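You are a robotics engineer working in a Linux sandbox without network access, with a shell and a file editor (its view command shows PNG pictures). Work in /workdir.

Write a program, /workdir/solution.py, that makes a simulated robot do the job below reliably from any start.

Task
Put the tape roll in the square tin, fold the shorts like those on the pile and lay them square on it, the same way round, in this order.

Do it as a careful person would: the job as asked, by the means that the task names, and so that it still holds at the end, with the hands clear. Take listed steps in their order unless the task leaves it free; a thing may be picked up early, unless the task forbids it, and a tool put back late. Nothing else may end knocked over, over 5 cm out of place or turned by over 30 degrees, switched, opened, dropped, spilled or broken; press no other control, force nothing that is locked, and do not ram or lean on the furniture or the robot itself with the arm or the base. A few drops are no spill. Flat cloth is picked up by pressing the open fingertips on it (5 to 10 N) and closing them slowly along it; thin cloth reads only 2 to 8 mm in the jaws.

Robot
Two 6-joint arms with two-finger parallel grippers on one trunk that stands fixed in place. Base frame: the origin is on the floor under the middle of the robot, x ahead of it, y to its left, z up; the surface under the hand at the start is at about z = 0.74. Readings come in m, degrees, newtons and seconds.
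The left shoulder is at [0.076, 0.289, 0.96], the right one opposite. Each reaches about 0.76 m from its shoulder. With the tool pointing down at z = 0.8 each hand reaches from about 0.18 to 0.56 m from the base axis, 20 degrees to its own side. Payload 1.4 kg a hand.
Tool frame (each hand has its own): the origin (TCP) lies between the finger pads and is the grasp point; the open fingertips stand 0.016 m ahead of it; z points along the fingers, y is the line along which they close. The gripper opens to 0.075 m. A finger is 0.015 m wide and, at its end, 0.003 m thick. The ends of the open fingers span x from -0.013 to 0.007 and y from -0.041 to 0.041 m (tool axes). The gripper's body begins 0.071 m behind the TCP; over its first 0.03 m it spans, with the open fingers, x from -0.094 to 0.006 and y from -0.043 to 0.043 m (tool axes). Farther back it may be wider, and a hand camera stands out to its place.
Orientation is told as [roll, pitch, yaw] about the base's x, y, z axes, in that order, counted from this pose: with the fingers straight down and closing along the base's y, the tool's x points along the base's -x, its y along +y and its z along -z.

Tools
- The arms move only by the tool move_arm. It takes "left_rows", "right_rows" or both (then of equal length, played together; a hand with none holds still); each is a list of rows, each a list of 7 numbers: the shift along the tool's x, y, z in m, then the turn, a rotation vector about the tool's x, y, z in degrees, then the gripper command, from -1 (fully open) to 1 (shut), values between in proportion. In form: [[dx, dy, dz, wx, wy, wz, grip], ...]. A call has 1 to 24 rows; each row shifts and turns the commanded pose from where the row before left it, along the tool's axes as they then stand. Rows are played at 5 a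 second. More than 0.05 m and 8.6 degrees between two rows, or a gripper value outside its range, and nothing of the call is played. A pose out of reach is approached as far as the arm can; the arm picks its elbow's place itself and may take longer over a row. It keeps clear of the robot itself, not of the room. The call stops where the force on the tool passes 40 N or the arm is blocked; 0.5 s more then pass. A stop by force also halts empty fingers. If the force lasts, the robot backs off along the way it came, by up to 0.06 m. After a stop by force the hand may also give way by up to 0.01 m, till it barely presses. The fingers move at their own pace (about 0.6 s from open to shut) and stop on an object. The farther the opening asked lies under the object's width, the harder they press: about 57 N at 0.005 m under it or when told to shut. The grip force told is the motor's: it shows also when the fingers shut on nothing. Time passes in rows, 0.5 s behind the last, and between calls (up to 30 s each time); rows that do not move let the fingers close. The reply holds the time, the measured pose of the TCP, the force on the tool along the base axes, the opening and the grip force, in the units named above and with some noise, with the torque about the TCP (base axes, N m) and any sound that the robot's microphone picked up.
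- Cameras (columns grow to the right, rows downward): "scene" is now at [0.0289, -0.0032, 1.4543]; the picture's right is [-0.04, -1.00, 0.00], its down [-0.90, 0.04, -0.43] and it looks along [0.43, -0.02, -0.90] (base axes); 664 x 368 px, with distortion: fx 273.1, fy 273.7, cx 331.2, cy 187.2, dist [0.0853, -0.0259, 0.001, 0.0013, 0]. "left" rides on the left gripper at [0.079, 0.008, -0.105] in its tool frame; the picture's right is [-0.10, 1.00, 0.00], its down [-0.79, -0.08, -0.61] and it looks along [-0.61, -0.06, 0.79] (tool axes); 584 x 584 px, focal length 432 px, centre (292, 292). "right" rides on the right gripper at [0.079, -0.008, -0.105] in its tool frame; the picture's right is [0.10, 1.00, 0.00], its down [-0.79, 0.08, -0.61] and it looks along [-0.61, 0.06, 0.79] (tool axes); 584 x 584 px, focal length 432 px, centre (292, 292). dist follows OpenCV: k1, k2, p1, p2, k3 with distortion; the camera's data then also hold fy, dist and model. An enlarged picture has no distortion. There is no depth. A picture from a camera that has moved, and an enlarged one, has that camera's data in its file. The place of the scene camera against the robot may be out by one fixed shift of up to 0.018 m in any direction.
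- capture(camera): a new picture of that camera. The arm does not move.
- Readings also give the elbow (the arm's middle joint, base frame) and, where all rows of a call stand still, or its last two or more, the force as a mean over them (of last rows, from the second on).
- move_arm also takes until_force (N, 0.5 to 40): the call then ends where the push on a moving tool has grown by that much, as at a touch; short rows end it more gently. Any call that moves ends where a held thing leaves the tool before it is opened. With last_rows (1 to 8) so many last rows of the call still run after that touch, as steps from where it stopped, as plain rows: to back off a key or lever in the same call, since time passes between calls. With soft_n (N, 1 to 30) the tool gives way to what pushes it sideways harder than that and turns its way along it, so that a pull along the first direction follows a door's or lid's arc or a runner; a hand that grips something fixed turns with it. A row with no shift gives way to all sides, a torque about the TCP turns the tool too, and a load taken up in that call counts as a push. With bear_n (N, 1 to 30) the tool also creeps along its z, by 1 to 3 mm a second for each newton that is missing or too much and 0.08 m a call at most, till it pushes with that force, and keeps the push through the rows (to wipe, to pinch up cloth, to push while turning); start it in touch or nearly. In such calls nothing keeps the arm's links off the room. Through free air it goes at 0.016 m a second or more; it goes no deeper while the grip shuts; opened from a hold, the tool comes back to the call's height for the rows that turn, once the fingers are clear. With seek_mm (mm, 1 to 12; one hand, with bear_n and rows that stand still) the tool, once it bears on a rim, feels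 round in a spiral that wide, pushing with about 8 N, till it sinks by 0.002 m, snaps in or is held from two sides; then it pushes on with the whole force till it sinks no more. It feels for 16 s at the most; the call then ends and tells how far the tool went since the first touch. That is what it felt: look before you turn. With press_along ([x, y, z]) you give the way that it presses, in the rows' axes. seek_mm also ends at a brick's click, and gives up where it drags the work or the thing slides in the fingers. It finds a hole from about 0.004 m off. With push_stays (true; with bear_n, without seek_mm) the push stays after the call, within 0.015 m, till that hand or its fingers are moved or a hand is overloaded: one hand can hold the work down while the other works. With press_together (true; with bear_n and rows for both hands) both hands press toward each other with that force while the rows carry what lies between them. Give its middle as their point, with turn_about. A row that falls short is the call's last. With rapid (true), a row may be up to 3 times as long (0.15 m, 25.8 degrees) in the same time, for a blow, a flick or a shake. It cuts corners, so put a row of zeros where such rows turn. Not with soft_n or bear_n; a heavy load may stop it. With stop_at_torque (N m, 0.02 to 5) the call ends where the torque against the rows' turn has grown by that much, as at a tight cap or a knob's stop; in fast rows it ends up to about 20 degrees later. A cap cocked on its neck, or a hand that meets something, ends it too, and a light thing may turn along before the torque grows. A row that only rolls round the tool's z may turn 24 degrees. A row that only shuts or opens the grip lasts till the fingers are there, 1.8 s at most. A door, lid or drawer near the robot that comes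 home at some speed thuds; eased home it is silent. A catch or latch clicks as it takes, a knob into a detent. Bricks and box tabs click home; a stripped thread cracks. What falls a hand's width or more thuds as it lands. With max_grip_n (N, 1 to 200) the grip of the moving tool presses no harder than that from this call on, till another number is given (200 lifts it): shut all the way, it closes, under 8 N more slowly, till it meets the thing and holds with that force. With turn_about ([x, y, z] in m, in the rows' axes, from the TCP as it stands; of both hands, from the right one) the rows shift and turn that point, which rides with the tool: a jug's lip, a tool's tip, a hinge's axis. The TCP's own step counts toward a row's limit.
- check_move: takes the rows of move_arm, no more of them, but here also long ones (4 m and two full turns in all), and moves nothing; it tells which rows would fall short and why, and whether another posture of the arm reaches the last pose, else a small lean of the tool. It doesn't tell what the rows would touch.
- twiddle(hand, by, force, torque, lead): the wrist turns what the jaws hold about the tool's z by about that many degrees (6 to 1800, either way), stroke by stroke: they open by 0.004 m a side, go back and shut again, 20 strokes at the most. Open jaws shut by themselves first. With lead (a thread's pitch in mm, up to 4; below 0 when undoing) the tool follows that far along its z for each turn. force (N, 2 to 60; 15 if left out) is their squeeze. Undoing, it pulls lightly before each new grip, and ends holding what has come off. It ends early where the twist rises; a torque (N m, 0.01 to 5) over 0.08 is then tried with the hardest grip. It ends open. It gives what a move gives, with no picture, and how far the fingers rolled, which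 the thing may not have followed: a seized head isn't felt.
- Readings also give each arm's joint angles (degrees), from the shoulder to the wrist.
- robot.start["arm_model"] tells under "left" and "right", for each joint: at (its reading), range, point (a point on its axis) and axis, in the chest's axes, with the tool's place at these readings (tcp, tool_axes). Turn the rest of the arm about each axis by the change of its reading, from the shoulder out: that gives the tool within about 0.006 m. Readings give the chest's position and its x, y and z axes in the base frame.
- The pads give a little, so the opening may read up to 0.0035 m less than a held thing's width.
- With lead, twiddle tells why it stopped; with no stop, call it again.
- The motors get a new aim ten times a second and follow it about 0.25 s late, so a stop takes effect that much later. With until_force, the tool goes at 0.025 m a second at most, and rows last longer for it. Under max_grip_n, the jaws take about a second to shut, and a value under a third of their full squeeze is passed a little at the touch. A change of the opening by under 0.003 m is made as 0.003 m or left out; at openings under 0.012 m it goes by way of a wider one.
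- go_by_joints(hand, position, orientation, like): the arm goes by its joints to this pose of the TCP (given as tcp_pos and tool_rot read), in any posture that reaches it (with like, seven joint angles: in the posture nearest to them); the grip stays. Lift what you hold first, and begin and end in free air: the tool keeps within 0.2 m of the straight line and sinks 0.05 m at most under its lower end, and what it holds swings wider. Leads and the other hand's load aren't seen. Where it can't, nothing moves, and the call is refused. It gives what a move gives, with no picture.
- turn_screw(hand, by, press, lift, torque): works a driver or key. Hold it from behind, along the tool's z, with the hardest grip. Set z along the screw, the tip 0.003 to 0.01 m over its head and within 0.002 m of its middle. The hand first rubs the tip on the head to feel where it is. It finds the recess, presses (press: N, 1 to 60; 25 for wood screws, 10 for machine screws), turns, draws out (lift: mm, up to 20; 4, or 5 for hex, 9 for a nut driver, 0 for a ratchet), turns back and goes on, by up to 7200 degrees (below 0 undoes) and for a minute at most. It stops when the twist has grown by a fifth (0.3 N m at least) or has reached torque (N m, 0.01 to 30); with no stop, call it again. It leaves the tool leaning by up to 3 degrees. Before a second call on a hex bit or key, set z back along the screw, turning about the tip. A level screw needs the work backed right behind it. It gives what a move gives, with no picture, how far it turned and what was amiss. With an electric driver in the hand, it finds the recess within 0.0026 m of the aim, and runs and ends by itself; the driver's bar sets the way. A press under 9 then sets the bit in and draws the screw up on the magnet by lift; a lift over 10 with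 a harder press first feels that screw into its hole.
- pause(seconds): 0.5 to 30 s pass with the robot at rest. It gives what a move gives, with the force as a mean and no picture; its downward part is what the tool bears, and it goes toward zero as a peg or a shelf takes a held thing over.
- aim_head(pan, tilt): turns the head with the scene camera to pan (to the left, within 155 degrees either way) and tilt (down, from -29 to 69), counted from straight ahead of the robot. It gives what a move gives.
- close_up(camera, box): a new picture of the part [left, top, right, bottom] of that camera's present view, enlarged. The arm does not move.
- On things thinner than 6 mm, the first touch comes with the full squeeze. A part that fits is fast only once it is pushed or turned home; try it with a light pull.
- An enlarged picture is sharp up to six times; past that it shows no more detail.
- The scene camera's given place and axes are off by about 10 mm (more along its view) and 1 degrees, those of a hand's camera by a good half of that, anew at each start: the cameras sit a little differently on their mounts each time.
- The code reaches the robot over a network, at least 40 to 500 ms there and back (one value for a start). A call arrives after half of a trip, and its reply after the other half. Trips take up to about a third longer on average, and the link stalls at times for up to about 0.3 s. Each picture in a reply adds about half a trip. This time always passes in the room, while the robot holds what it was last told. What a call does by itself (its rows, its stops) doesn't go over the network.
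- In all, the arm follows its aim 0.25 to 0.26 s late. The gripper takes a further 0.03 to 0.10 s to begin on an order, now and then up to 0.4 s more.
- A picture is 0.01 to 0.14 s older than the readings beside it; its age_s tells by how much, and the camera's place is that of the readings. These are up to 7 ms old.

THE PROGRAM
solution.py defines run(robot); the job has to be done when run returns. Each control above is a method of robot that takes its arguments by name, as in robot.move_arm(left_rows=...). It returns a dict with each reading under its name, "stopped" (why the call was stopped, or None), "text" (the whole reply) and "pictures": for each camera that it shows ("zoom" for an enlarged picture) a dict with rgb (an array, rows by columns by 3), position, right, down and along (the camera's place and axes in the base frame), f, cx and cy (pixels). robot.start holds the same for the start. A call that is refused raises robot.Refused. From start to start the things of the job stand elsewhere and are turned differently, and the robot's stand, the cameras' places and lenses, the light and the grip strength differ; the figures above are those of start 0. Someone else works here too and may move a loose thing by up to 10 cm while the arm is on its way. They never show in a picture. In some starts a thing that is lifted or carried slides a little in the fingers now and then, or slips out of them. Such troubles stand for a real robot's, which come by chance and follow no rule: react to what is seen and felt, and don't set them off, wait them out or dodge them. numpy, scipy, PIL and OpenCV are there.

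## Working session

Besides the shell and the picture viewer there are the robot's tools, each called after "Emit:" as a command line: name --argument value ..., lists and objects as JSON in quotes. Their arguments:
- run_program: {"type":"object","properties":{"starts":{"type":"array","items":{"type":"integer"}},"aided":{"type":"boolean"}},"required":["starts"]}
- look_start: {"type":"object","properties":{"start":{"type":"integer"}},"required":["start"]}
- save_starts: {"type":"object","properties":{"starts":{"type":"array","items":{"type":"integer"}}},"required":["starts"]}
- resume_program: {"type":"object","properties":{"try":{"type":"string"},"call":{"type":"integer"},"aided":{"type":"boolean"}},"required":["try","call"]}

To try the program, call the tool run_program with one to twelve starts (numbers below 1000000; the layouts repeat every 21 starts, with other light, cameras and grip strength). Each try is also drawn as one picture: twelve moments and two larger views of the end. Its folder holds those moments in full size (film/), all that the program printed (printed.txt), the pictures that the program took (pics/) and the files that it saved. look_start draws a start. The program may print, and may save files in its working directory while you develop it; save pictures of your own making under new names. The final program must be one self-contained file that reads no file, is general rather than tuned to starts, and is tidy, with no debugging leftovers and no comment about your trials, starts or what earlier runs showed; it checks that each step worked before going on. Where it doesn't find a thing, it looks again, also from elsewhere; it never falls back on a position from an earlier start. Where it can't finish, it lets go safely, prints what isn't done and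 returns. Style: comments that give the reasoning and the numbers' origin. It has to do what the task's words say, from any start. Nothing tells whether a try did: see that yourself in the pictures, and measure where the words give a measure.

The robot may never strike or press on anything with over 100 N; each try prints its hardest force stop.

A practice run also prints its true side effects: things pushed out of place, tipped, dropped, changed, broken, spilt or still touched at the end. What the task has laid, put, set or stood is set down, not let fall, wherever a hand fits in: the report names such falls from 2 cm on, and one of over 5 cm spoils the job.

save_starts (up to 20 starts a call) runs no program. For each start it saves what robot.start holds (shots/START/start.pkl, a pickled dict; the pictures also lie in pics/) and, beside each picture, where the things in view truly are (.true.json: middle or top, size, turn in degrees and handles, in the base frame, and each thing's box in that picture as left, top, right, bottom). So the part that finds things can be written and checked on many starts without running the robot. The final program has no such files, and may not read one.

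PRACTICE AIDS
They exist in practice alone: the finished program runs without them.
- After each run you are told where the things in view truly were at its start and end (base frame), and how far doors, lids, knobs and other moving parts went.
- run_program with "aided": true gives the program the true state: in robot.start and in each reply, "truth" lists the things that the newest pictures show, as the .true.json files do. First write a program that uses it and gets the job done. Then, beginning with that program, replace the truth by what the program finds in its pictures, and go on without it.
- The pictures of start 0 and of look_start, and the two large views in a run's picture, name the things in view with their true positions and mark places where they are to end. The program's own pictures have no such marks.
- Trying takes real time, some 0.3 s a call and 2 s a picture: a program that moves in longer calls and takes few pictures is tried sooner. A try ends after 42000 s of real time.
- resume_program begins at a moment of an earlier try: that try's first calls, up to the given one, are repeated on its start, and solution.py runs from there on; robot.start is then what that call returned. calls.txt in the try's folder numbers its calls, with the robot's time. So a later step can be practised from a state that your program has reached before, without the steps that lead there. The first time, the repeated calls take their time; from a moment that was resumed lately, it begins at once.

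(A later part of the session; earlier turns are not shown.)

View /workdir/m0.png

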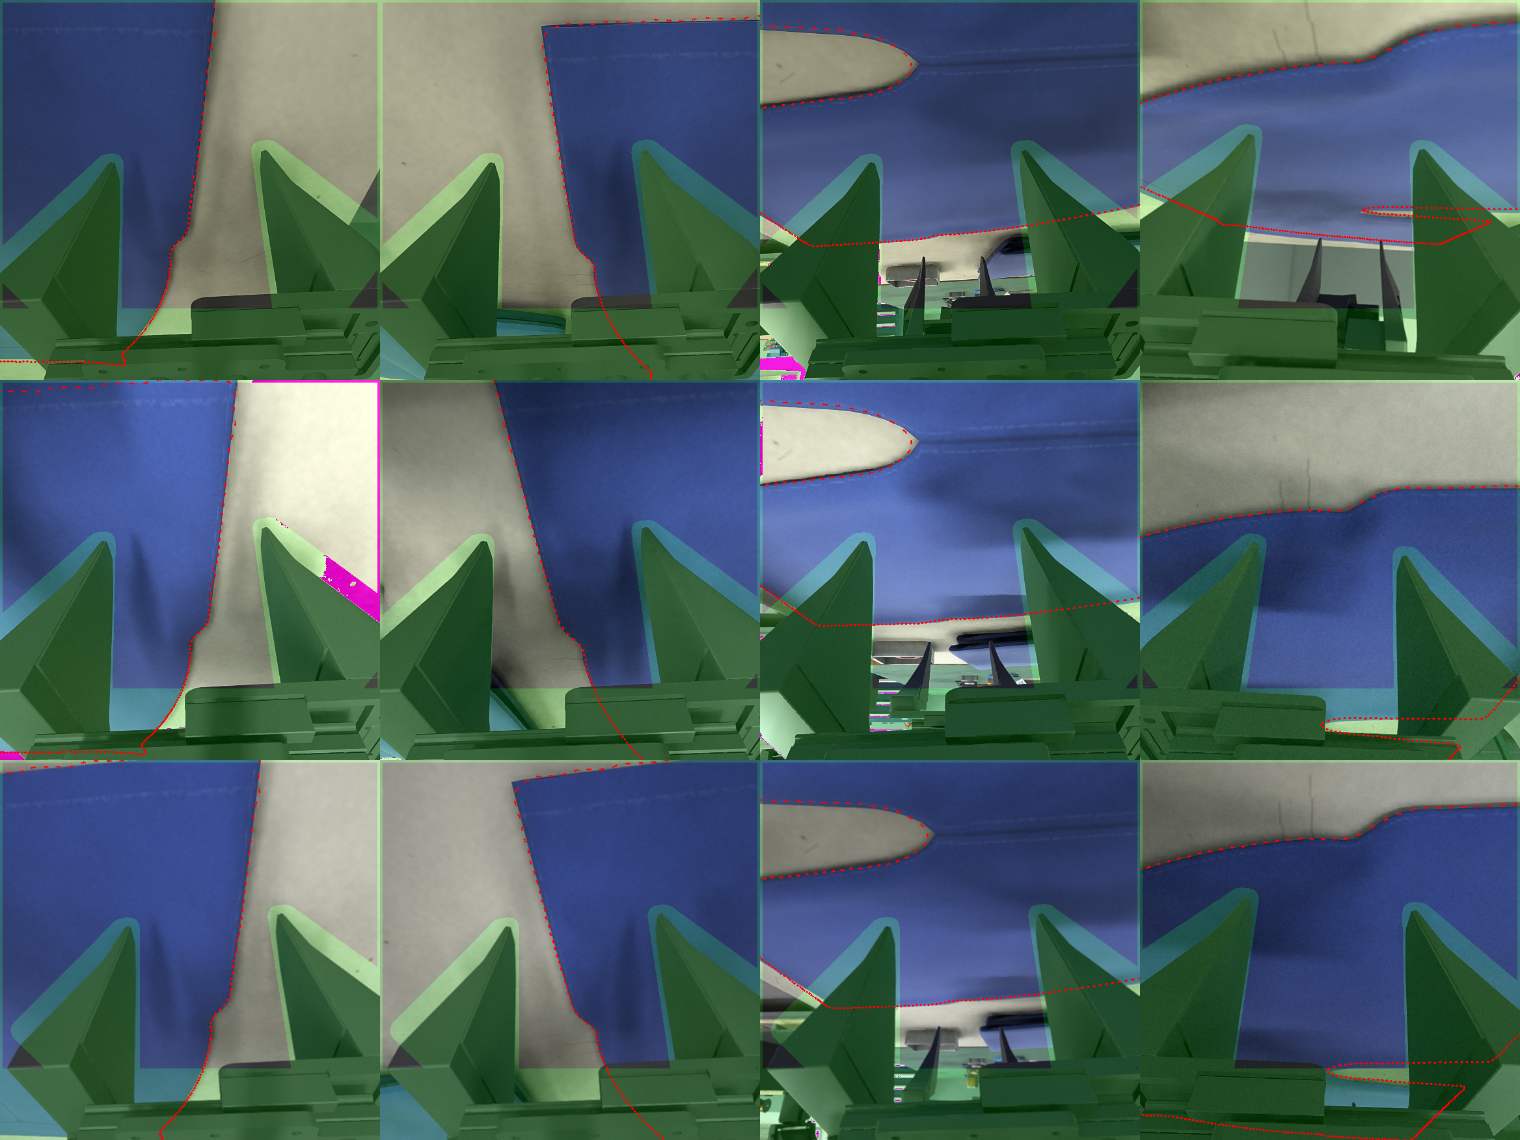

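```bash
cd /workdir/dev && ls -la && cat lib1.py
```

```text
total 148
drwxr-xr-x 2 agent agent  4096 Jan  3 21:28 .
drwxr-xr-x 7 agent agent  4096 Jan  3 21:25 ..
-rw-r--r-- 1 agent agent  1150 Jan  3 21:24 calib.py
-rw-r--r-- 1 agent agent  1767 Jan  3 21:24 dry.py
-rw-r--r-- 1 agent agent   843 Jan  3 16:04 kin.py
-rw-r--r-- 1 agent agent 10264 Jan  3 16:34 lib0.py
-rw-r--r-- 1 agent agent 13615 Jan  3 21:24 lib1.py
-rw-r--r-- 1 agent agent   671 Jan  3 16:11 mont.py
-rw-r--r-- 1 agent agent 18368 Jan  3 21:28 own.npy
-rw-r--r-- 1 agent agent  2794 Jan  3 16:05 p1.py
-rw-r--r-- 1 agent agent   428 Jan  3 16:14 p2.py
-rw-r--r-- 1 agent agent   921 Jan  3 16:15 p3.py
-rw-r--r-- 1 agent agent  1580 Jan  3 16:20 p4.py
-rw-r--r-- 1 agent agent   801 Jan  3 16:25 p5.py
-rw-r--r-- 1 agent agent   388 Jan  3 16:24 p5b.py
-rw-r--r-- 1 agent agent  1338 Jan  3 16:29 p6.py
-rw-r--r-- 1 agent agent   914 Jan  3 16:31 p7.py
-rw-r--r-- 1 agent agent  3056 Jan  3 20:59 q1.py
-rw-r--r-- 1 agent agent  3402 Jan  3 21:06 q2.py
-rw-r--r-- 1 agent agent  2030 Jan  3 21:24 q3.py
-rw-r--r-- 1 agent agent  3140 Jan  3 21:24 q4.py
-rw-r--r-- 1 agent agent  8114 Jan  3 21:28 see1.py
-rw-r--r-- 1 agent agent   814 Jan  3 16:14 t1.py
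-rw-r--r-- 1 agent agent  1165 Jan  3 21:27 t2.py
-rw-r--r-- 1 agent agent  1564 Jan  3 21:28 t3.py
-rw-r--r-- 1 agent agent  1373 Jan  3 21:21 tops.py
-rw-r--r-- 1 agent agent  1068 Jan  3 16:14 vis.py
import time, pickle, re, builtins
LOG = open('log.txt', 'w')
def print(*a): builtins.print(*a, file=LOG, flush=True)
import numpy as np
import cv2
from scipy.spatial.transform import Rotation as Rot, Slerp

DOWN = np.diag([-1.0, 1.0, -1.0])
SIDE = {"left": 1.0, "right": -1.0}
def unit(v):
    v = np.asarray(v, float); return v / np.linalg.norm(v)
def rot(axis, deg):
    return Rot.from_rotvec(unit(axis) * np.radians(deg)).as_matrix()
def from_rpy(rpy):
    return Rot.from_euler("xyz", rpy, degrees=True).as_matrix() @ DOWN
def to_rpy(R):
    return Rot.from_matrix(R @ DOWN).as_euler("xyz", degrees=True)
def tool(yaw, lean=0.0, roll=0.0):
    return rot([0,0,1], yaw) @ rot([0,1,0], -lean) @ rot([0,0,1], roll) @ DOWN
def ik(side, p, R):
    w = np.asarray(p) - 0.1663 * R[:, 2] - 0.044 * R[:, 0] - [0.06, 0.3 * SIDE[side], 0.96]
    az = np.arctan2(w[1], w[0])
    er = np.array([np.cos(az), np.sin(az), 0]); n = np.array([-er[1], er[0], 0])
    s = R[:, 2] @ n
    d = unit(R[:, 2] - s * n)
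    j4 = w - 0.074 * d
    r, h = j4 @ er - 0.02, j4[2]
    L = np.hypot(r, h); a, b = 0.264, 0.2522
    c = np.clip((a*a + L*L - b*b) / (2*a*L), -1, 1)
    q2 = 90 - np.degrees(np.arctan2(h, r) + np.arccos(c))
    bend = 180 - np.degrees(np.arccos(np.clip((a*a + b*b - L*L) / (2*a*b), -1, 1)))
    q3 = bend + 13.76
    q4 = np.degrees(np.arctan2(-d[2], d @ er)) - q2 - (q3 - 90)
    x0 = np.cross(n, d)
    q6 = np.degrees(np.arctan2(np.cross(x0, R[:, 0]) @ R[:, 2], x0 @ R[:, 0]))
    return np.array([np.degrees(az), q2, q3, q4, np.degrees(np.arcsin(s)), q6]), L


Z = np.array([0, 0, 1.0]); TABLE = 0.74
def ok(h, p, R, Lmax=0.50):
    q, L = ik(h, p, R)
    return L <= Lmax and abs(q[3]) < 86 and abs(q[4]) < 86 and abs(q[5]) < 116 and q[2] < 172 and -85 < q[1] < 116
def radial(h, p): return unit([p[0] - 0.06, p[1] - 0.3 * SIDE[h], 0])
def radius(h, p): return np.hypot(p[0] - 0.06, p[1] - 0.3 * SIDE[h])
def leaned(h, p, R0, least=0.0, Lmax=0.495):
    ax = np.cross(radial(h, p), Z)
    for a in np.arange(least, 110, 1.0):
        R = rot(ax, a) @ R0
        if ok(h, p, R, Lmax): return R
    print("no lean", h, p); return R0
def things(r):
    t = r.get("truth", [])
    return t["things"] if isinstance(t, dict) else t
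def truth(r, name): return [t for t in things(r) if t["name"] == name][0]
def frame(sh):
    C = np.array(sh["own_corners"]); hem = (C[0] + C[1]) / 2; hem[2] = 0
    u = unit(((C[2] + C[3]) / 2 - hem) * [1, 1, 0]); v = np.array([-u[1], u[0], 0])
    return hem, u, v, np.degrees(np.arctan2(u[1], u[0]))
def give(h, p, F):
    return 0.004 + F / np.interp(radius(h, p), [0.2, 0.31, 0.37, 0.5, 0.62], [1200, 800, 550, 340, 280])
def gripval(w): return float(np.clip(1 - 2 * w / 0.075, -1, 1))
def slerp(A, B, t): return A @ Rot.from_rotvec(t * Rot.from_matrix(A.T @ B).as_rotvec()).as_matrix()
def angle(A, B): return np.degrees(Rot.from_matrix(A.T @ B).magnitude())
def at(p, z): return np.array([p[0], p[1], z])
def tip(R):
    """TCP -> middle of the lowest edge of the fingertips"""
    x = np.clip(-0.003 - 0.1 * R[2, 0], -0.013, 0.007)
    return R @ [x, 0, 0.016]
def level_pose(h, p, jaw, signs=(1, -1), depth=0.03):
    for lean in sorted(np.arange(-70, 71, 2), key=abs):
        best = None
        for s in signs:
            y = s * np.asarray(jaw); R = rot(y, lean) @ np.column_stack([np.cross(y, -Z), y, -Z])
            if (R @ [0.079, 0, -0.105])[2] > 0.017 and all(ok(h, at(p, z) - tip(R), R) for z in (TABLE - depth, TABLE + 0.05)):
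                q6 = abs(ik(h, at(p, TABLE), R)[0][5])
                if best is None or q6 < best[0]: best = (q6, R)
        if best: return best[1]
    print("no level pose", h, p, jaw)

class Bot:
    def __init__(s, robot):
        s.robot = robot; s.last = robot.start
        if "left_tcp_pos" not in s.last: s.last = robot.pause(seconds=0.5)
        s.cmd = {h: s.pose(h) for h in SIDE}
        s.grip = {h: -1.0 if s.last[h + "_width"] > 0.06 else 1.0 for h in SIDE}
        s.t0 = time.time()
    def pose(s, h): return np.array(s.last[h + "_tcp_pos"]), from_rpy(s.last[h + "_tool_rot"])
    def log(s, tag, hs=("left", "right")):
        r = s.last
        for h in hs:
            p, R = s.pose(h); cp, cR = s.cmd[h]
            print(f"[{r['time']:.1f}] {tag} {h[0]} p={np.round(p,3)} err={np.round((p-cp)*1000)} rerr={np.round(Rot.from_matrix(R@cR.T).as_rotvec(degrees=True))} F={np.round(r[h+'_force'])} w={r[h+'_width']*1000:.1f} {r['stopped'] or ''}")
    def play(s, paths, **kw):
        n = len(next(iter(paths.values()))); k = 3 if kw.get("rapid") else 1
        fine = {h: [] for h in paths}; prev = dict(s.cmd)
        for i in range(n):
            m = int(np.ceil(max(max(np.linalg.norm(P[i][0] - prev[h][0]) / (0.049 * k), angle(P[i][1], prev[h][1]) / (8.5 * k), 1e-6) for h, P in paths.items())))
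            for h, P in paths.items():
                (p, R), (q, Q, g) = prev[h], P[i]
                fine[h] += [(p + (q - p) * j / m, slerp(R, Q, j / m), g) for j in range(1, m + 1)]
                prev[h] = (q, Q)
        n = len(next(iter(fine.values())))
        for h, path in fine.items():
            for q, Q, g in path:
                if not ok(h, q, Q, 0.515): print("UNREACHABLE", h, q, ik(h, q, Q))
        i = 0; through = kw.pop("through", False)
        while i < n:
            args = {}
            for h, path in fine.items():
                p, R = s.cmd[h]; rows = []
                for q, Q, g in path[i:i+24]:
                    d = q - p; w = Rot.from_matrix(R.T @ Q).as_rotvec(degrees=True)
                    f = min(1, 0.0499 * k / max(np.linalg.norm(d), 1e-9), 8.59 * k / max(np.linalg.norm(w), 1e-9))
                    rows.append([*(R.T @ d * f), *(w * f), g])
                    p, R = p + f * d, R @ Rot.from_rotvec(w * f, degrees=True).as_matrix(); s.grip[h] = g
                s.cmd[h] = (p, R); args[h + "_rows"] = [[float(v) for v in r] for r in rows]
            s.last = s.robot.move_arm(**args, **kw)
            short = [k for k in s.last if "out of reach" in k or "clear of" in k]
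            if s.last["stopped"] or short:
                print("NOTE", s.last["stopped"], [(k, s.last[k]) for k in short])
                for h in paths: s.cmd[h] = s.pose(h)
                m = re.search(r"row (\d+)", s.last["stopped"] or "")
                if through and m and "left the tool" in s.last["stopped"]:
                    i += max(1, int(m.group(1)) - 1); continue
                return False
            i += 24
        return True
    def line(s, h, goal, n, arc=False):
        p, R = s.cmd[h]; q = np.array(goal[0], float); Q = goal[1] if len(goal) > 1 and goal[1] is not None else R
        grip = goal[2] if len(goal) > 2 else s.grip[h]; path = []
        o = np.array([0.06, 0.3 * SIDE[h], 0])
        cyl = lambda v: np.array([np.hypot(*(v - o)[:2]), np.arctan2((v - o)[1], (v - o)[0]), v[2]])
        for t in np.arange(1, n + 1) / n:
            if arc:
                r, a, z = cyl(p) + t * (cyl(q) - cyl(p)); v = o + [r * np.cos(a), r * np.sin(a), z]
            else: v = p + t * (q - p)
            path.append((v, slerp(R, Q, t), grip))
        return path
    def go(s, goals, step=0.045, turn=8.0, arc=False, hold=0, **kw):
        n = 1
        for h, g in goals.items():
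            p, R = s.cmd[h]
            n = max(n, np.linalg.norm(g[0] - p) / step, angle(R, g[1]) / turn if len(g) > 1 and g[1] is not None else 0)
        paths = {h: s.line(h, g, int(np.ceil(n)), arc) for h, g in goals.items()}
        return s.play({h: P + [P[-1]] * hold for h, P in paths.items()}, **kw)
    def fly(s, goals, **kw): return s.go(goals, step=0.09, turn=20, arc=True, rapid=True, **kw)
    def park(s, hs=("left", "right")):
        goals = {}
        for h in hs:
            a = 75 * SIDE[h]
            goals[h] = (np.array([0.06 + 0.3 * np.cos(np.radians(a)), 0.3 * SIDE[h] + 0.3 * np.sin(np.radians(a)), 1.0]), tool(a, 10))
        s.fly(goals)
    def look(s, tag="", box=None):
        r = s.robot.capture(camera="scene") if box is None else s.robot.close_up(camera="scene", box=box)
        for t in things(r):
            if "blue work" in t["name"]: print("T", tag, {k: t[k] for k in t if k not in ("name", "box", "corners")})
        return r

def pinch(b, specs, n=9):
    """specs: hand -> dict(p, R, w, F, z, drift)"""
    pre = {}
    for h, sp in specs.items():
        pre[h] = (at(sp["p"], sp.get("z", TABLE + 0.004)) - tip(sp["R"]) + 0.02 * Z, sp["R"], gripval(sp["w"]))
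    b.fly({h: (g[0] + 0.05 * Z, g[1], g[2]) for h, g in pre.items()})
    b.go(pre, step=0.025)
    paths = {}
    for h, sp in specs.items():
        p, R, g = pre[h]; off = b.pose(h)[0] - p
        q = p - (0.02 + give(h, p, sp["F"])) * Z - off * [0.7, 0.7, 0]
        path = [(p + (q - p) * t, R, g) for t in (0.15, 0.3, 0.45, 0.6, 0.8, 1.0, 1.01)]
        for i, t in enumerate(np.arange(1, n + 1) / n):
            path.append((q + sp.get("drift", 0) * t + 0.0008 * (i % 2 - 0.5) * Z, R, gripval(sp["w"] * (1 - t))))
        paths[h] = path + [path[-1]]
    b.play(paths, through=True); b.log("shut", specs)
def release(b, hs, w=0.04, up=0.08):
    paths = {}
    for h in hs:
        p, R = b.cmd[h]; g = gripval(w)
        paths[h] = [(p, R, g), (p + 0.001 * Z, R, g), (p + 0.002 * Z, R, g)] + [(p + (0.5 * Z - 0.5 * R[:, 2]) * up * t, R, g) for t in (0.25, 0.6, 1)]
    b.play(paths)

HEMS = [[0.2965, 0.1975], [0.2695, 0.2555], [0.275, 0.2665], [0.214, 0.186], [0.2865, 0.2805], [0.2135, 0.282], [0.2965, 0.16], [0.277, 0.29], [0.246, 0.276], [0.187, 0.174], [0.271, 0.274], [0.255, 0.306], [0.306, 0.226], [0.194, 0.1845], [0.282, 0.234], [0.2935, 0.173], [0.212, 0.1665], [0.243, 0.248], [0.2285, 0.203], [0.2945, 0.293]]
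def layout(hem): return int(np.argmin([np.linalg.norm(hem[:2] - q) for q in HEMS]))
BOX = [190, 70, 510, 290]

def stretched(h, p, R, Lmax=0.50):
    """R, turned as little as needed toward the pose of longest reach"""
    e = radial(h, p)
    far = tool(np.degrees(np.arctan2(e[1], e[0])) - 10 * SIDE[h], 90 + np.degrees(np.arctan2(p[2] - 0.96, radius(h, p))), -90 * SIDE[h])
    for t in np.linspace(0, 1, 41):
        Q = slerp(R, far, t)
        if ok(h, p, Q, Lmax): return Q
def pile_frame(r):
    t = max([t for t in things(r) if t["name"].startswith("folded")], key=lambda t: t["centre"][2])
    a = np.radians(t["yaw"] + 90); U = np.array([np.cos(a), np.sin(a), 0]); V = np.array([-U[1], U[0], 0])
    return at(t["centre"], 0) - 0.139 * U + 0.1585 * V, U, V, t["yaw"] + 90
def report(b, tag, o, u, v, box=BOX):
    r = b.robot.close_up(camera="scene", box=box); t = truth(r, "blue work shorts")
    C = np.array(t["own_corners"] + [t["neck"]]) - o - TABLE * Z
    print(tag, " ".join(f"{n}({c@u*100:.1f},{c@v*100:.1f},{c[2]*100:.1f})" for n, c in zip(("HL", "HR", "WR", "WL", "N"), C)), "top", t["top_z"], t["lies_open"])
    return r
def fold1(b, P, u, v, a=0.07, w=0.045, inset=0.015, z=0.82, bow=0.04, step=0.033, end=0.295):
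    c = P(a, 0.315 - 0.06 * a - inset); R0 = level_pose("left", c, v)
    for k in range(3):
        pinch(b, {"left": dict(p=c, R=R0, w=w, F=8 + 3 * k)}, n=7)
        if b.last["left_width"] > 0.001: break
        b.go({"left": (at(b.cmd["left"][0], 0.8),)}); c = c - 0.01 * v
    dst = P(a, -end); R1 = leaned("left", at(dst - 0.06 * v, 0.76), R0)
    path = []
    for t in np.linspace(0, 1, int(0.6 / step) + 1):
        p = at(c + (dst - c) * t + bow * np.sin(np.pi * t) * u, 0.785 + (z - 0.785) * min(1, 5 * t, 5 * (1 - t)))
        path.append((p, slerp(R0, R1, t ** 2), 1.0))
    e = at(dst, 0.75) - tip(R1)
    b.play({"left": path + [(e, R1, 1.0)]}, through=True); b.log("over", ["left"])
    g = gripval(0.03)
    b.play({"left": [(e, R1, g)] + [(e - s * v + z * Z, R1, g) for s, z in ((0.015, 0), (0.03, 0), (0.045, 0), (0.055, 0.003), (0.055, 0.04), (0.05, 0.08))]}, through=True)
def transfer(b, o, U, V, turn, inl, D=0.26, rows=2, drop=(0.14, 0.08), zf=1.08):
    pick = {h: b.cmd[h][1] for h in SIDE}; base = {h: at(b.cmd[h][0] + tip(pick[h]), 0) for h in SIDE}
    span = np.linalg.norm(base["left"] - base["right"])
    end = {"left": o - inl * V, "right": o - (inl + span) * V}
    b.go({h: (at(base[h], 0.82) - tip(pick[h]),) for h in SIDE}, step=0.03, through=True); b.log("lift")
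    def pose(h, s, z, th, Lmax=0.5):
        R = rot(V, -th) @ rot(Z, turn) @ pick[h]; p = at(end[h] + s * U, z) - tip(R)
        return p, stretched(h, p, R, Lmax), 1.0
    smax = next(s for s in np.arange(0.16, -0.1, -0.005) if all(pose(h, s, z, 70)[1] is not None for h in SIDE for z in (zf, 0.86)))
    print("smax", round(smax, 3), "span", round(span, 3))
    paths = {}
    for h in SIDE:
        p0, R0 = b.cmd[h]; p1, R1, _ = pose(h, smax - D, zf, 65); paths[h] = []
        for t in np.linspace(0, 1, 15)[1:]:
            p = at(p0 + (p1 - p0) * t ** 2.5, p0[2] + (p1[2] - p0[2]) * min(1, 1.6 * t))
            paths[h].append((p, stretched(h, p, slerp(R0, R1, min(1, 1.4 * t))), 1.0))
    b.play(paths, through=True); b.log("hang"); b.robot.capture(camera="scene")
    seq = [(smax - D + D * (i + 1) / rows, zf, 70) for i in range(rows)] + [(smax, zf - d, 70) for d in np.cumsum(drop)]
    b.play({h: [pose(h, *q) for q in seq] for h in SIDE}, rapid=True); b.log("flung"); report(b, "flung", o, U, V, PBOX)
    z0 = seq[-1][1]
    seq = [(smax + (0.025 - smax) * t, z0 + (0.79 - z0) * min(1, 1.5 * t), 70 - 15 * t) for t in np.linspace(0, 1, 8)[1:]]
    b.play({h: [pose(h, *q, 0.51) for q in seq] for h in SIDE}, through=True); b.log("laid")
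    b.robot.capture(camera="left"); b.robot.capture(camera="right")
    release(b, SIDE, w=0.025)
PBOX = [330, 70, 590, 270]
```

```bash
cd /workdir/dev && cat see1.py && cat calib.py && cat q3.py
```

```text
CELL = 0.002
def project(pic, points):
    d = np.asarray(points, float) - pic["position"]
    depth = np.maximum(d @ pic["along"], 1e-3)
    x, y = d @ pic["right"] / depth, d @ pic["down"] / depth
    if "dist" in pic:
        k1, k2, p1, p2, k3 = pic["dist"]; r2 = np.minimum(x * x + y * y, 2.5)
        s = 1 + k1 * r2 + k2 * r2 ** 2 + k3 * r2 ** 3
        x, y = x * s + 2 * p1 * x * y + p2 * (r2 + 2 * x * x), y * s + p1 * (r2 + 2 * y * y) + 2 * p2 * x * y
    return np.stack([pic["f"] * x + pic["cx"], pic.get("fy", pic["f"]) * y + pic["cy"]], -1)
class Plan:
    def __init__(s, pic, z, lo=(0.1, -0.7), hi=(1.0, 0.8), cell=CELL):
        s.lo, s.z, s.cell = np.array(lo[:2], float), z, cell
        X, Y = np.meshgrid(np.arange(lo[0], hi[0], cell), np.arange(lo[1], hi[1], cell))
        uv = project(pic, np.stack([X, Y, np.full_like(X, z)], -1)).astype(np.float32)
        h, w = pic["rgb"].shape[:2]
        s.seen = (uv >= 0).all(-1) & (uv[..., 0] <= w - 1) & (uv[..., 1] <= h - 1)
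        s.rgb = cv2.remap(np.asarray(pic["rgb"], np.float32), uv[..., 0], uv[..., 1], cv2.INTER_LINEAR)
    def point(s, px):
        xy = s.lo + np.asarray(px, float) * s.cell
        return np.concatenate([xy, np.zeros_like(xy[..., :1])], -1)
    def outlines(s, mask):
        mask = cv2.morphologyEx(mask.astype(np.uint8), cv2.MORPH_OPEN, np.ones((3, 3)))
        found = cv2.findContours(mask, cv2.RETR_EXTERNAL, cv2.CHAIN_APPROX_NONE)[0]
        return sorted(((cv2.contourArea(c) * s.cell ** 2, s.point(c[:, 0])) for c in found), key=lambda a: -a[0])
def blue(rgb):
    r, g, b = np.moveaxis(cv2.GaussianBlur(np.asarray(rgb, np.float32), (0, 0), 0.8), -1, 0)
    return b - np.maximum(r, g) > 7 + 0.11 * b
def red(rgb):
    r, g, b = np.moveaxis(cv2.GaussianBlur(np.asarray(rgb, np.float32), (0, 0), 0.8), -1, 0)
    return r - np.maximum(g, b) > 8 + 0.3 * r
def axes(deg):
    a = np.radians(deg); return np.array([np.cos(a), np.sin(a), 0]), np.array([-np.sin(a), np.cos(a), 0])
def edge(outline, out, lo, hi):
    """straight line through the outermost points, direction out, between the fractions lo and hi of the breadth; returns middle, outward normal"""
    t = np.cross(Z, out); a = outline @ t; d = outline @ out
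    cuts = a.min() + np.ptp(a) * np.linspace(lo, hi, 21)
    pts = np.array([outline[m][np.argmax(d[m])] for c0, c1 in zip(cuts, cuts[1:]) if (m := (a >= c0) & (a < c1)).any()])
    dx, dy, x, y = cv2.fitLine(np.float32(pts[:, :2] * 1000), cv2.DIST_HUBER, 0, 0.01, 0.001)[:, 0]
    n = np.array([dy, -dx, 0], float)
    return np.array([x / 1000, y / 1000, 0]), n * np.sign(n @ out)
def heading(d): return np.degrees(np.arctan2(d[1], d[0]))
def find_pile(pic):
    def outline(z):
        plan = Plan(pic, z); return next(o for a, o in plan.outlines(blue(plan.rgb)) if 0.05 < a < 0.11)
    top, foot = outline(TABLE + 0.03), outline(TABLE + 0.008)
    psi = min(np.arange(-44, 45), key=lambda a: np.ptp(foot @ axes(a)[0]) * np.ptp(foot @ axes(a)[1]))
    U, V = axes(psi)
    near, n1 = edge(foot, -U, 0.1, 0.8); left, n2 = edge(foot, V, 0.15, 0.85); far, n3 = edge(top, U, 0.5, 0.92)
    return dict(near=near, left=left, far=far, h=(heading(-n1), heading(n2) - 90, heading(n3)), top=top, foot=foot)
def find_tape(pic, near=None):
    plan = Plan(pic, TABLE + 0.01)
    for c in cv2.findContours(red(plan.rgb).astype(np.uint8), cv2.RETR_EXTERNAL, cv2.CHAIN_APPROX_NONE)[0]:
        m = cv2.moments(cv2.convexHull(c))
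        if 0.001 < m["m00"] * CELL ** 2 < 0.005: return plan.point([m["m10"] / m["m00"], m["m01"] / m["m00"]])
def pile_seen(pic):
    p = find_pile(pic); psi = (p["h"][1] + p["h"][2]) / 2; U, V = axes(psi)
    return (p["near"] @ U) * U + (p["left"] @ V) * V, U, V, psi
from scipy.spatial import cKDTree
from scipy.optimize import least_squares
from scipy.ndimage import map_coordinates
def find_shorts(pic):
    plan = Plan(pic, TABLE + 0.005); o = plan.outlines(blue(plan.rgb))[0][1]
    far, n = edge(o, np.array([1.0, 0, 0]), 0.38, 0.62)
    upper = o[(far - o) @ n < 0.4][::3]; tree = cKDTree(o)
    def mirrored(x):
        v = axes(x[0])[1]; return tree.query(upper - 2 * np.outer(upper @ v - x[1] / 200, v))[0]
    v = axes(heading(n))[1]
    x = least_squares(mirrored, [heading(n), 100 * ((upper @ v).max() + (upper @ v).min())], loss="soft_l1", f_scale=0.003).x
    u, v = axes(x[0]); a, c = o @ u, o @ v - x[1] / 200
    waist = np.median(a[(abs(c) < 0.15) & (a > a.max() - 0.04)]); hem = np.percentile(a[a < a.min() + 0.012], 50)
    crotch = a[(abs(c) < 0.02) & (a < waist - 0.1)].max()
    origin = hem * u + x[1] / 200 * v
    return dict(origin=origin, u=u, v=v, psi=x[0], length=waist - hem, crotch=crotch - hem, outline=o, own=np.c_[a - hem, c])
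def half_width(sh, a): return np.abs(sh["own"][abs(sh["own"][:, 0] - a) < 0.004, 1]).max()
def ground(pic, px, z):
    px = np.asarray(px, float)
    d = np.asarray(pic["along"]) + np.outer((px[:, 0] - pic["cx"]) / pic["f"], pic["right"]) + np.outer((px[:, 1] - pic["cy"]) / pic["f"], pic["down"])
    return pic["position"] + d * ((z - pic["position"][2]) / np.minimum(d[:, 2], -1e-3))[:, None]
def moved(pic, shift, turn=(0, 0, 0), about=(0, 0, 0)):
    Q = Rot.from_rotvec(turn).as_matrix()
    return {**pic, "position": about + Q @ (np.asarray(pic["position"]) - about) + shift, **{k: Q @ pic[k] for k in ("right", "down", "along")}}
def mount_error(pic, p, R):
    tips = np.array([p + R @ [0.007, y, 0.016] for y in (-0.039, 0.039)]); guess = project(pic, tips).astype(int)
    grey = cv2.GaussianBlur(np.asarray(pic["rgb"], np.float32).max(-1), (0, 0), 1.2); cloth = cv2.medianBlur(blue(pic["rgb"]).astype(np.uint8), 5) > 0; seen = []
    for (x, y), s in zip(guess, (-1, 1)):
        seed = (y + 150, x + s * 35)
        dark = (grey < 1.3 * np.median(grey[seed[0] - 8:seed[0] + 8, seed[1] - 8:seed[1] + 8]) + 30) & ~cloth
        labels = cv2.connectedComponents(cv2.morphologyEx(dark.astype(np.uint8), cv2.MORPH_OPEN, np.ones((7, 7))))[1]
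        rows, cols = np.nonzero(labels[y - 60:y + 60, x - 50:x + 50] == labels[seed])
        if not labels[seed] or not len(rows) or rows.min() == 0: return None
        seen.append([x - 50 + cols[rows < rows.min() + 4].mean(), y - 60 + rows.min() - 1])
    fit = least_squares(lambda d: (project(moved(pic, R @ d), tips) - seen).ravel(), np.zeros(3), x_scale=0.01)
    return fit.x if np.abs(fit.fun).max() < 6 else None
def cloth_edge(pic, p, R, width=0.075):
    cloth = cv2.medianBlur(blue(pic["rgb"]).astype(np.uint8), 7)
    free = np.zeros_like(cloth); free[4:-110, 4:-4] = 1
    for s in (-1, 1):
        y = width / 2
        corners = [[0.007, y, 0.016], [0.007, y + 0.004, 0.016], [-0.05, y, -0.06], [0.007, y, -0.04], [0.007, y + 0.028, -0.045]]
        hull = cv2.convexHull(project(pic, [p + R @ (np.array(c) * [1, s, 1]) for c in corners]).astype(np.int32))
        cv2.fillPoly(free, [hull], 0); cv2.polylines(free, [hull], True, 0, 30)
    rows, cols = np.nonzero((cv2.dilate(cloth, np.ones((3, 3))) - cloth) & free)
    return np.c_[cols, rows][::4], free
def register(pic, p, R, outline, z, lean=0.06, height=0.006):
    px, free = cloth_edge(pic, p, R); about = p + tip(R)
    px = px[np.linalg.norm(ground(pic, px, z) - about, axis=1) < 0.25]
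    tree = cKDTree(outline[:, :2])
    g = ground(pic, px, z); w = 1 / (0.002 + 0.03 * np.linalg.norm(g - about, axis=1))
    def cost(x): return np.r_[np.sqrt(np.log1p((tree.query(ground(moved(pic, x[:3], x[3:], about), px, z)[:, :2])[0] * w) ** 2)), x[:2] / 0.02, x[2] / height, x[3:] / lean]
    steps = np.arange(-0.04, 0.041, 0.005)
    starts = sorted(([dx, dy, 0, 0, 0, a] for dx in steps for dy in steps for a in (-0.07, 0, 0.07)), key=lambda x: np.sum(cost(np.array(x)) ** 2))
    fit = min((least_squares(cost, x, x_scale=[0.01] * 3 + [0.05] * 3, diff_step=None) for x in starts[:40:8]), key=lambda f: f.cost)
    return fit.x, np.mean(fit.fun[:-6] < 0.8), len(px)
def smooth(o):
    from scipy.ndimage import gaussian_filter1d
    o = gaussian_filter1d(o, 1.2, axis=0, mode="wrap"); n = np.roll(o, -1, 0)
    return np.concatenate([o + (n - o) * t for t in (0, 0.25, 0.5, 0.75)])
"""scene camera corrected with the true corners of the shorts and the tape (development only)"""
from scipy.optimize import least_squares
def shifted(pic, x, about=None):
    Q = Rot.from_rotvec(x[3:]).as_matrix(); q = dict(pic); about = np.array(pic["position"] if about is None else about)
    q["position"] = about + Q @ (np.array(pic["position"]) - about) + x[:3]
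    for k in ("right", "down", "along"): q[k] = Q @ pic[k]
    return q
def true_cam(pic, T):
    C = np.array([t for t in T if t["name"] == "blue work shorts"][0]["own_corners"]); hem, u, v, psi = frame({"own_corners": C})
    plan = Plan(pic, 0.746); o = plan.outlines(blue(plan.rgb))[0][1]
    seen = np.array([at(o[np.argmax(o @ d)] + 0.001 * d, 0.746) for d in (v - u, -v - u, 1.3 * u - v, 1.3 * u + v)])
    use = seen[:, 0] > 0.2; px = list(project(pic, seen[use])); W = list(C[use])
    px.append(project(pic, at(find_tape(pic), 0.75))); W.append([t for t in T if t["name"] == "tape roll"][0]["centre"])
    f = lambda x: np.r_[(project(shifted(pic, x), W) - px).ravel() / 0.6, x[:3] / 0.015, x[3:] / 0.02]
    r = least_squares(f, np.zeros(6)); return shifted(pic, r.x), r

def run(robot):
    b = Bot(robot)
    robot.aim_head(pan=5, tilt=60)
    hem, u, v, psi = frame(truth(robot.start, "blue work shorts"))
    P = lambda a, c: hem + a * u + c * v
    k = layout(hem) - 8
    b.park(["right"]); o, U, V, ppsi = pile_frame(robot.capture(camera="scene"))
    print("pile", k + 8, list(o[:2].round(4)), ppsi)
    f1 = dict(a=(0.05, 0.075, 0.1)[k % 3], bow=(0.03, 0.06)[k % 2])
    F = (10, 20, 28)[k % 3]; n = (9, 16)[k % 2]; ins = (0.03, 0.05)[k // 6]
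    fl = dict(D=(0.2, 0.28)[k // 3 % 2], drop=((0.14, 0.08), (0.07, 0.14))[k % 2])
    print("variant", k + 8, f1, F, n, ins, fl)
    fold1(b, P, u, v, **f1)
    b.park(["left"]); report(b, "folded", hem, u, v)
    def rpose(p):
        for yaw in (0, -10, -20, -30):
            R = level_pose("right", p, rot(Z, yaw) @ u, depth=0.06, signs=(-1,))
            if R is not None: return R
    def unpinch():
        p, R = b.cmd["right"]
        b.play({"right": [(p + 0.0008 * (i % 2) * Z, R, g) for i, g in enumerate(np.linspace(0.5, -1, 4), 1)] + [(at(p, 0.8), R, -1.0)]}, through=True)
    for i in range(3):
        p = P(0.2, -0.29 + ins); pinch(b, {"right": dict(p=p, R=rpose(p), w=0.075, F=F)}, n=n)
        robot.capture(camera="right")
        if b.last["right_width"] > 0.0055: break
        if i < 2: unpinch()
    else:
        q, R = b.cmd["right"]
        b.go({"right": (at(q, 0.775),)}); b.go({"right": (at(q + 0.03 * v, 0.775),)}); b.go({"right": (at(q + 0.03 * v, 0.745),)}, step=0.015); unpinch()
        p = P(0.2, -0.29 + 0.012); pinch(b, {"right": dict(p=p, R=rpose(p), w=0.075, F=10)}); robot.capture(camera="right")
    p = P(0.2, -0.025)
    R = next(Q for a in range(25, -20, -3) if ok("left", at(p, 0.76), Q := rot(u, -a) @ tool(psi - 90)))
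    pinch(b, {"left": dict(p=p, R=R, w=0.075, F=10)})
    transfer(b, o, U, V, ppsi - psi, 0.025, **fl)
    b.park(); r = report(b, "end", o, U, V, PBOX)
    try: o2, _, _, p2 = pile_frame(r); print("pile moved", np.round((o2 - o) * 100, 1), p2 - ppsi)
    except ValueError: pass
```

```bash
cd /workdir/dev && cat dry.py && cat tops.py && cat mont.py && cat q4.py && nproc && free -g
```

```text
"""dry run of solution.py with a perfect kinematic robot, to catch errors and unreachable rows"""
import sys, json, pickle, numpy as np
src=open('solution.py').read(); ns={}; exec(src,ns)
from scipy.spatial.transform import Rotation as Rot
class Fake:
    class Refused(Exception): pass
    def __init__(s,k):
        s.start=pickle.load(open(f'shots/{k}/start.pkl','rb')); s.T=json.load(open(f'shots/{k}/pics/000_scene.true.json'))['things']
        import glob
        f=glob.glob(f'runs/013_start{k}/data.pkl')+glob.glob(f'runs/014_start{k}/data.pkl')
        s.start['pictures']['scene']=pickle.load(open(f[0],'rb'))['park','scene']['pic'] if f else pickle.load(open(f'runs/003_start{k+21}/views.pkl','rb'))['scene']['pictures']['scene']
        s.start['truth']=s.T; s.r=dict(s.start); s.t=0
        s.P={h:(np.array(s.r[h+'_tcp_pos']),ns['from_rpy'](s.r[h+'_tool_rot'])) for h in ('left','right')}
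    def move_arm(s,left_rows=None,right_rows=None,rapid=False,**kw):
        k=3 if rapid else 1; s.r=dict(s.r)
        for h,rows in (('left',left_rows),('right',right_rows)):
            if not rows: continue
            assert len(rows)<=24
            p,R=s.P[h]
            for r in rows:
                assert np.linalg.norm(r[:3])<=0.05*k and np.linalg.norm(r[3:6])<=8.6*k and -1<=r[6]<=1,r
                p=p+R@r[:3]; R=R@Rot.from_rotvec(r[3:6],degrees=True).as_matrix()
            s.P[h]=(p,R); s.r[h+'_tcp_pos']=list(p); s.r[h+'_tool_rot']=list(Rot.from_matrix(R@ns['DOWN']).as_euler('xyz',degrees=True)); s.r[h+'_width']=max(0.004,(1-rows[-1][6])*0.0375); n=len(rows)
        s.t+=0.2*n+0.8; s.r['time']=s.t
        return s.r
    def __getattr__(s,n): return lambda **kw: s.r
for k in sys.argv[1:]:
    ns['print']('==',k); ns['run'](Fake(int(k)))
"""tops.py run idx [cols] : top-down views round the shorts from the idx-th zoom of each start of a run"""
import sys, glob, json, re, numpy as np, cv2
sys.path.insert(0,'dev'); from vis import *
run=sys.argv[1]; idx=[int(i) for i in sys.argv[2].split(',')]; cols=int(sys.argv[3]); hx=float(sys.argv[4]); hy=float(sys.argv[5]); res=float(sys.argv[6]) if len(sys.argv)>6 else 0.0016
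ds=sorted(glob.glob(f'runs/{run}_start*'),key=lambda d:int(d.split('start')[1]))
ims=[]
for i in idx:
  for d in ds:
    zs=sorted(glob.glob(d+'/pics/*zoom.png'))
    H,W=int(2*hx/res),int(2*hy/res)
    if not -len(zs)<=i<len(zs): ims.append(np.zeros((H,W,3),np.uint8)); continue
    pic=load(zs[i]); im,_=top(pic,z=0.755,x=(0.1,0.9),y=(-0.12,0.6),res=0.005); f=im.astype(int)
    m=(f[...,2]>f[...,1]+25).astype(np.uint8); m=cv2.erode(m,np.ones((5,5))); n,lab,st,ce=cv2.connectedComponentsWithStats(m); k=1+np.argmax(st[1:,4])
    cx=0.9-(st[k,1]+st[k,3]/2)*0.005; cy=0.6-(st[k,0]+st[k,2]/2)*0.005
    im,_=top(pic,z=0.755,x=(cx-hx,cx+hx),y=(cy-hy,cy+hy),res=res); im=cv2.resize(im,(W,H))
    im=np.clip(255*(im/255.)**0.8*1.35,0,255).astype(np.uint8)
    cv2.putText(im,d.split('start')[1],(3,14),0,0.5,(255,0,0),2); ims.append(im)
while len(ims)%cols: ims.append(np.zeros_like(ims[0]))
cv2.imwrite('m0.png',np.vstack([np.hstack(ims[i:i+cols]) for i in range(0,len(ims),cols)])[...,::-1])
import sys
from PIL import Image, ImageDraw
out=sys.argv[1]; cols=int(sys.argv[2]); w=int(sys.argv[3]); fs=sys.argv[4:]
ims=[]
for f in fs:
    box=None
    if '@' in f: f,box=f.split('@'); box=tuple(map(int,box.split(',')))
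    a=Image.open(f).convert('RGB')
    if box: a=a.crop(box)
    a=a.resize((w,int(a.height*w/a.width)),Image.LANCZOS)
    ImageDraw.Draw(a).text((3,3),f.split('/')[-1],fill=(255,255,0)); ims.append(a)
rows=[ims[i:i+cols] for i in range(0,len(ims),cols)]
H=sum(max(a.height for a in r) for r in rows)
im=Image.new('RGB',(w*cols,H)); y=0
for r in rows:
    for j,a in enumerate(r): im.paste(a,(j*w,y))
    y+=max(a.height for a in r)
im.save(out)

def run(robot):
    b = Bot(robot); D = {}
    def shot(tag, *cams):
        for c in cams:
            r = robot.capture(camera=c)
            D[tag, c] = dict(pic=r["pictures"][c], truth=things(r), pose={h: b.pose(h) for h in SIDE}, cmd=dict(b.cmd), w={h: b.last[h + "_width"] for h in SIDE})
    robot.aim_head(pan=0, tilt=60); D["start"] = things(robot.start)
    hem, u, v, psi = frame(truth(robot.start, "blue work shorts")); P = lambda a, c: hem + a * u + c * v
    b.park(); shot("park", "scene")
    cam, _ = true_cam(D["park", "scene"]["pic"], D["park", "scene"]["truth"] + D["start"])
    o, U, V, ppsi = pile_seen(cam)
    def hover(goals):
        b.fly({h: (at(b.cmd[h][0], max(b.cmd[h][0][2], 0.84)),) for h in goals})
        b.fly({h: (p - tip(R) + 0.04 * Z, R, g) for h, (p, R, g) in goals.items()})
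        b.go({h: (p - tip(R), R, g) for h, (p, R, g) in goals.items()}, step=0.02)
    T = lambda n: at(truth({"truth": sum([d["truth"] for k, d in D.items() if k != "start"][::-1], []) + D["start"]}, n)["centre"], 0)
    c = P(0.07, 0.296); R0 = level_pose("left", c, v); tape = T("tape roll"); Rt = leaned("right", at(tape, 0.75), tool(psi + 90))
    hover({"left": (at(c, 0.775), R0, -1.0), "right": (at(tape, 0.80), Rt, -1.0)}); shot("a", "left", "right", "scene")
    tape = T("tape roll"); off = b.pose("right")[0] - b.cmd["right"][0]
    b.go({"right": (at(tape, 0.80) - off,)}); b.go({"right": (at(tape, 0.758),)}, step=0.01)
    b.go({"right": (b.cmd["right"][0], Rt, 1.0)}, max_grip_n=15); b.log("tape", ["right"]); shot("grip", "right")
    tin = T("square tin"); Rn = leaned("right", at(tin, 0.75), tool(psi + 45))
    d = P(0.07, -0.295)
    hover({"left": (at(d, 0.775), leaned("left", at(d - 0.06 * v, 0.76), R0), -1.0), "right": (at(tin, 0.81), Rn, 1.0)}); shot("b", "left", "right", "scene")
    tin = T("square tin"); b.go({"right": (at(tin, 0.81),)}); b.go({"right": (at(tin, 0.762),)}, step=0.01); b.log("set", ["right"])
    b.go({"right": (b.cmd["right"][0], Rn, gripval(0.062))}); b.go({"right": (at(tin, 0.84),)}); shot("put", "right")
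    p = P(0.2, -0.025); R = next(Q for a in range(25, -20, -3) if ok("left", at(p, 0.76), Q := rot(u, -a) @ tool(psi - 90)))
    q = P(0.2, -0.27); Rr = next(R for yaw in (0, -10, -20, -30) if (R := level_pose("right", q, rot(Z, yaw) @ u, depth=0.04, signs=(-1,))) is not None)
    hover({"left": (at(p, 0.775), Q, -1.0)}); hover({"right": (at(q, 0.775), Rr, -1.0)}); shot("c", "left", "right", "scene")
    def rel(h, p, R): R = rot(V, -55) @ rot(Z, ppsi - psi) @ R; return (at(p, 0.81), stretched(h, at(p, 0.81) - tip(R), R), -1.0)
    l, r = rel("left", o - 0.02 * V, Q), rel("right", o - 0.26 * V, Rr)
    hover({"right": r}); hover({"left": l}); shot("d", "left", "right", "scene")
    b.fly({"left": (b.cmd["left"][0] - 0.1 * radial("left", o) + 0.1 * Z,)}); b.park(["left"])
    for tag, p in (("e", o - 0.26 * V + 0.02 * U), ("f", o + 0.02 * U)):
        p = at(p, 0.82); hover({"right": (p, leaned("right", p, tool(heading(radial("right", p)))), -1.0)}); shot(tag, "right")
    b.park(); shot("end", "scene")
    pickle.dump(D, open("data.pkl", "wb"))
2
               total        used        free      shared  buff/cache   available
Mem:               3           0           3           0           0           3
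Swap:              0           0           0
```

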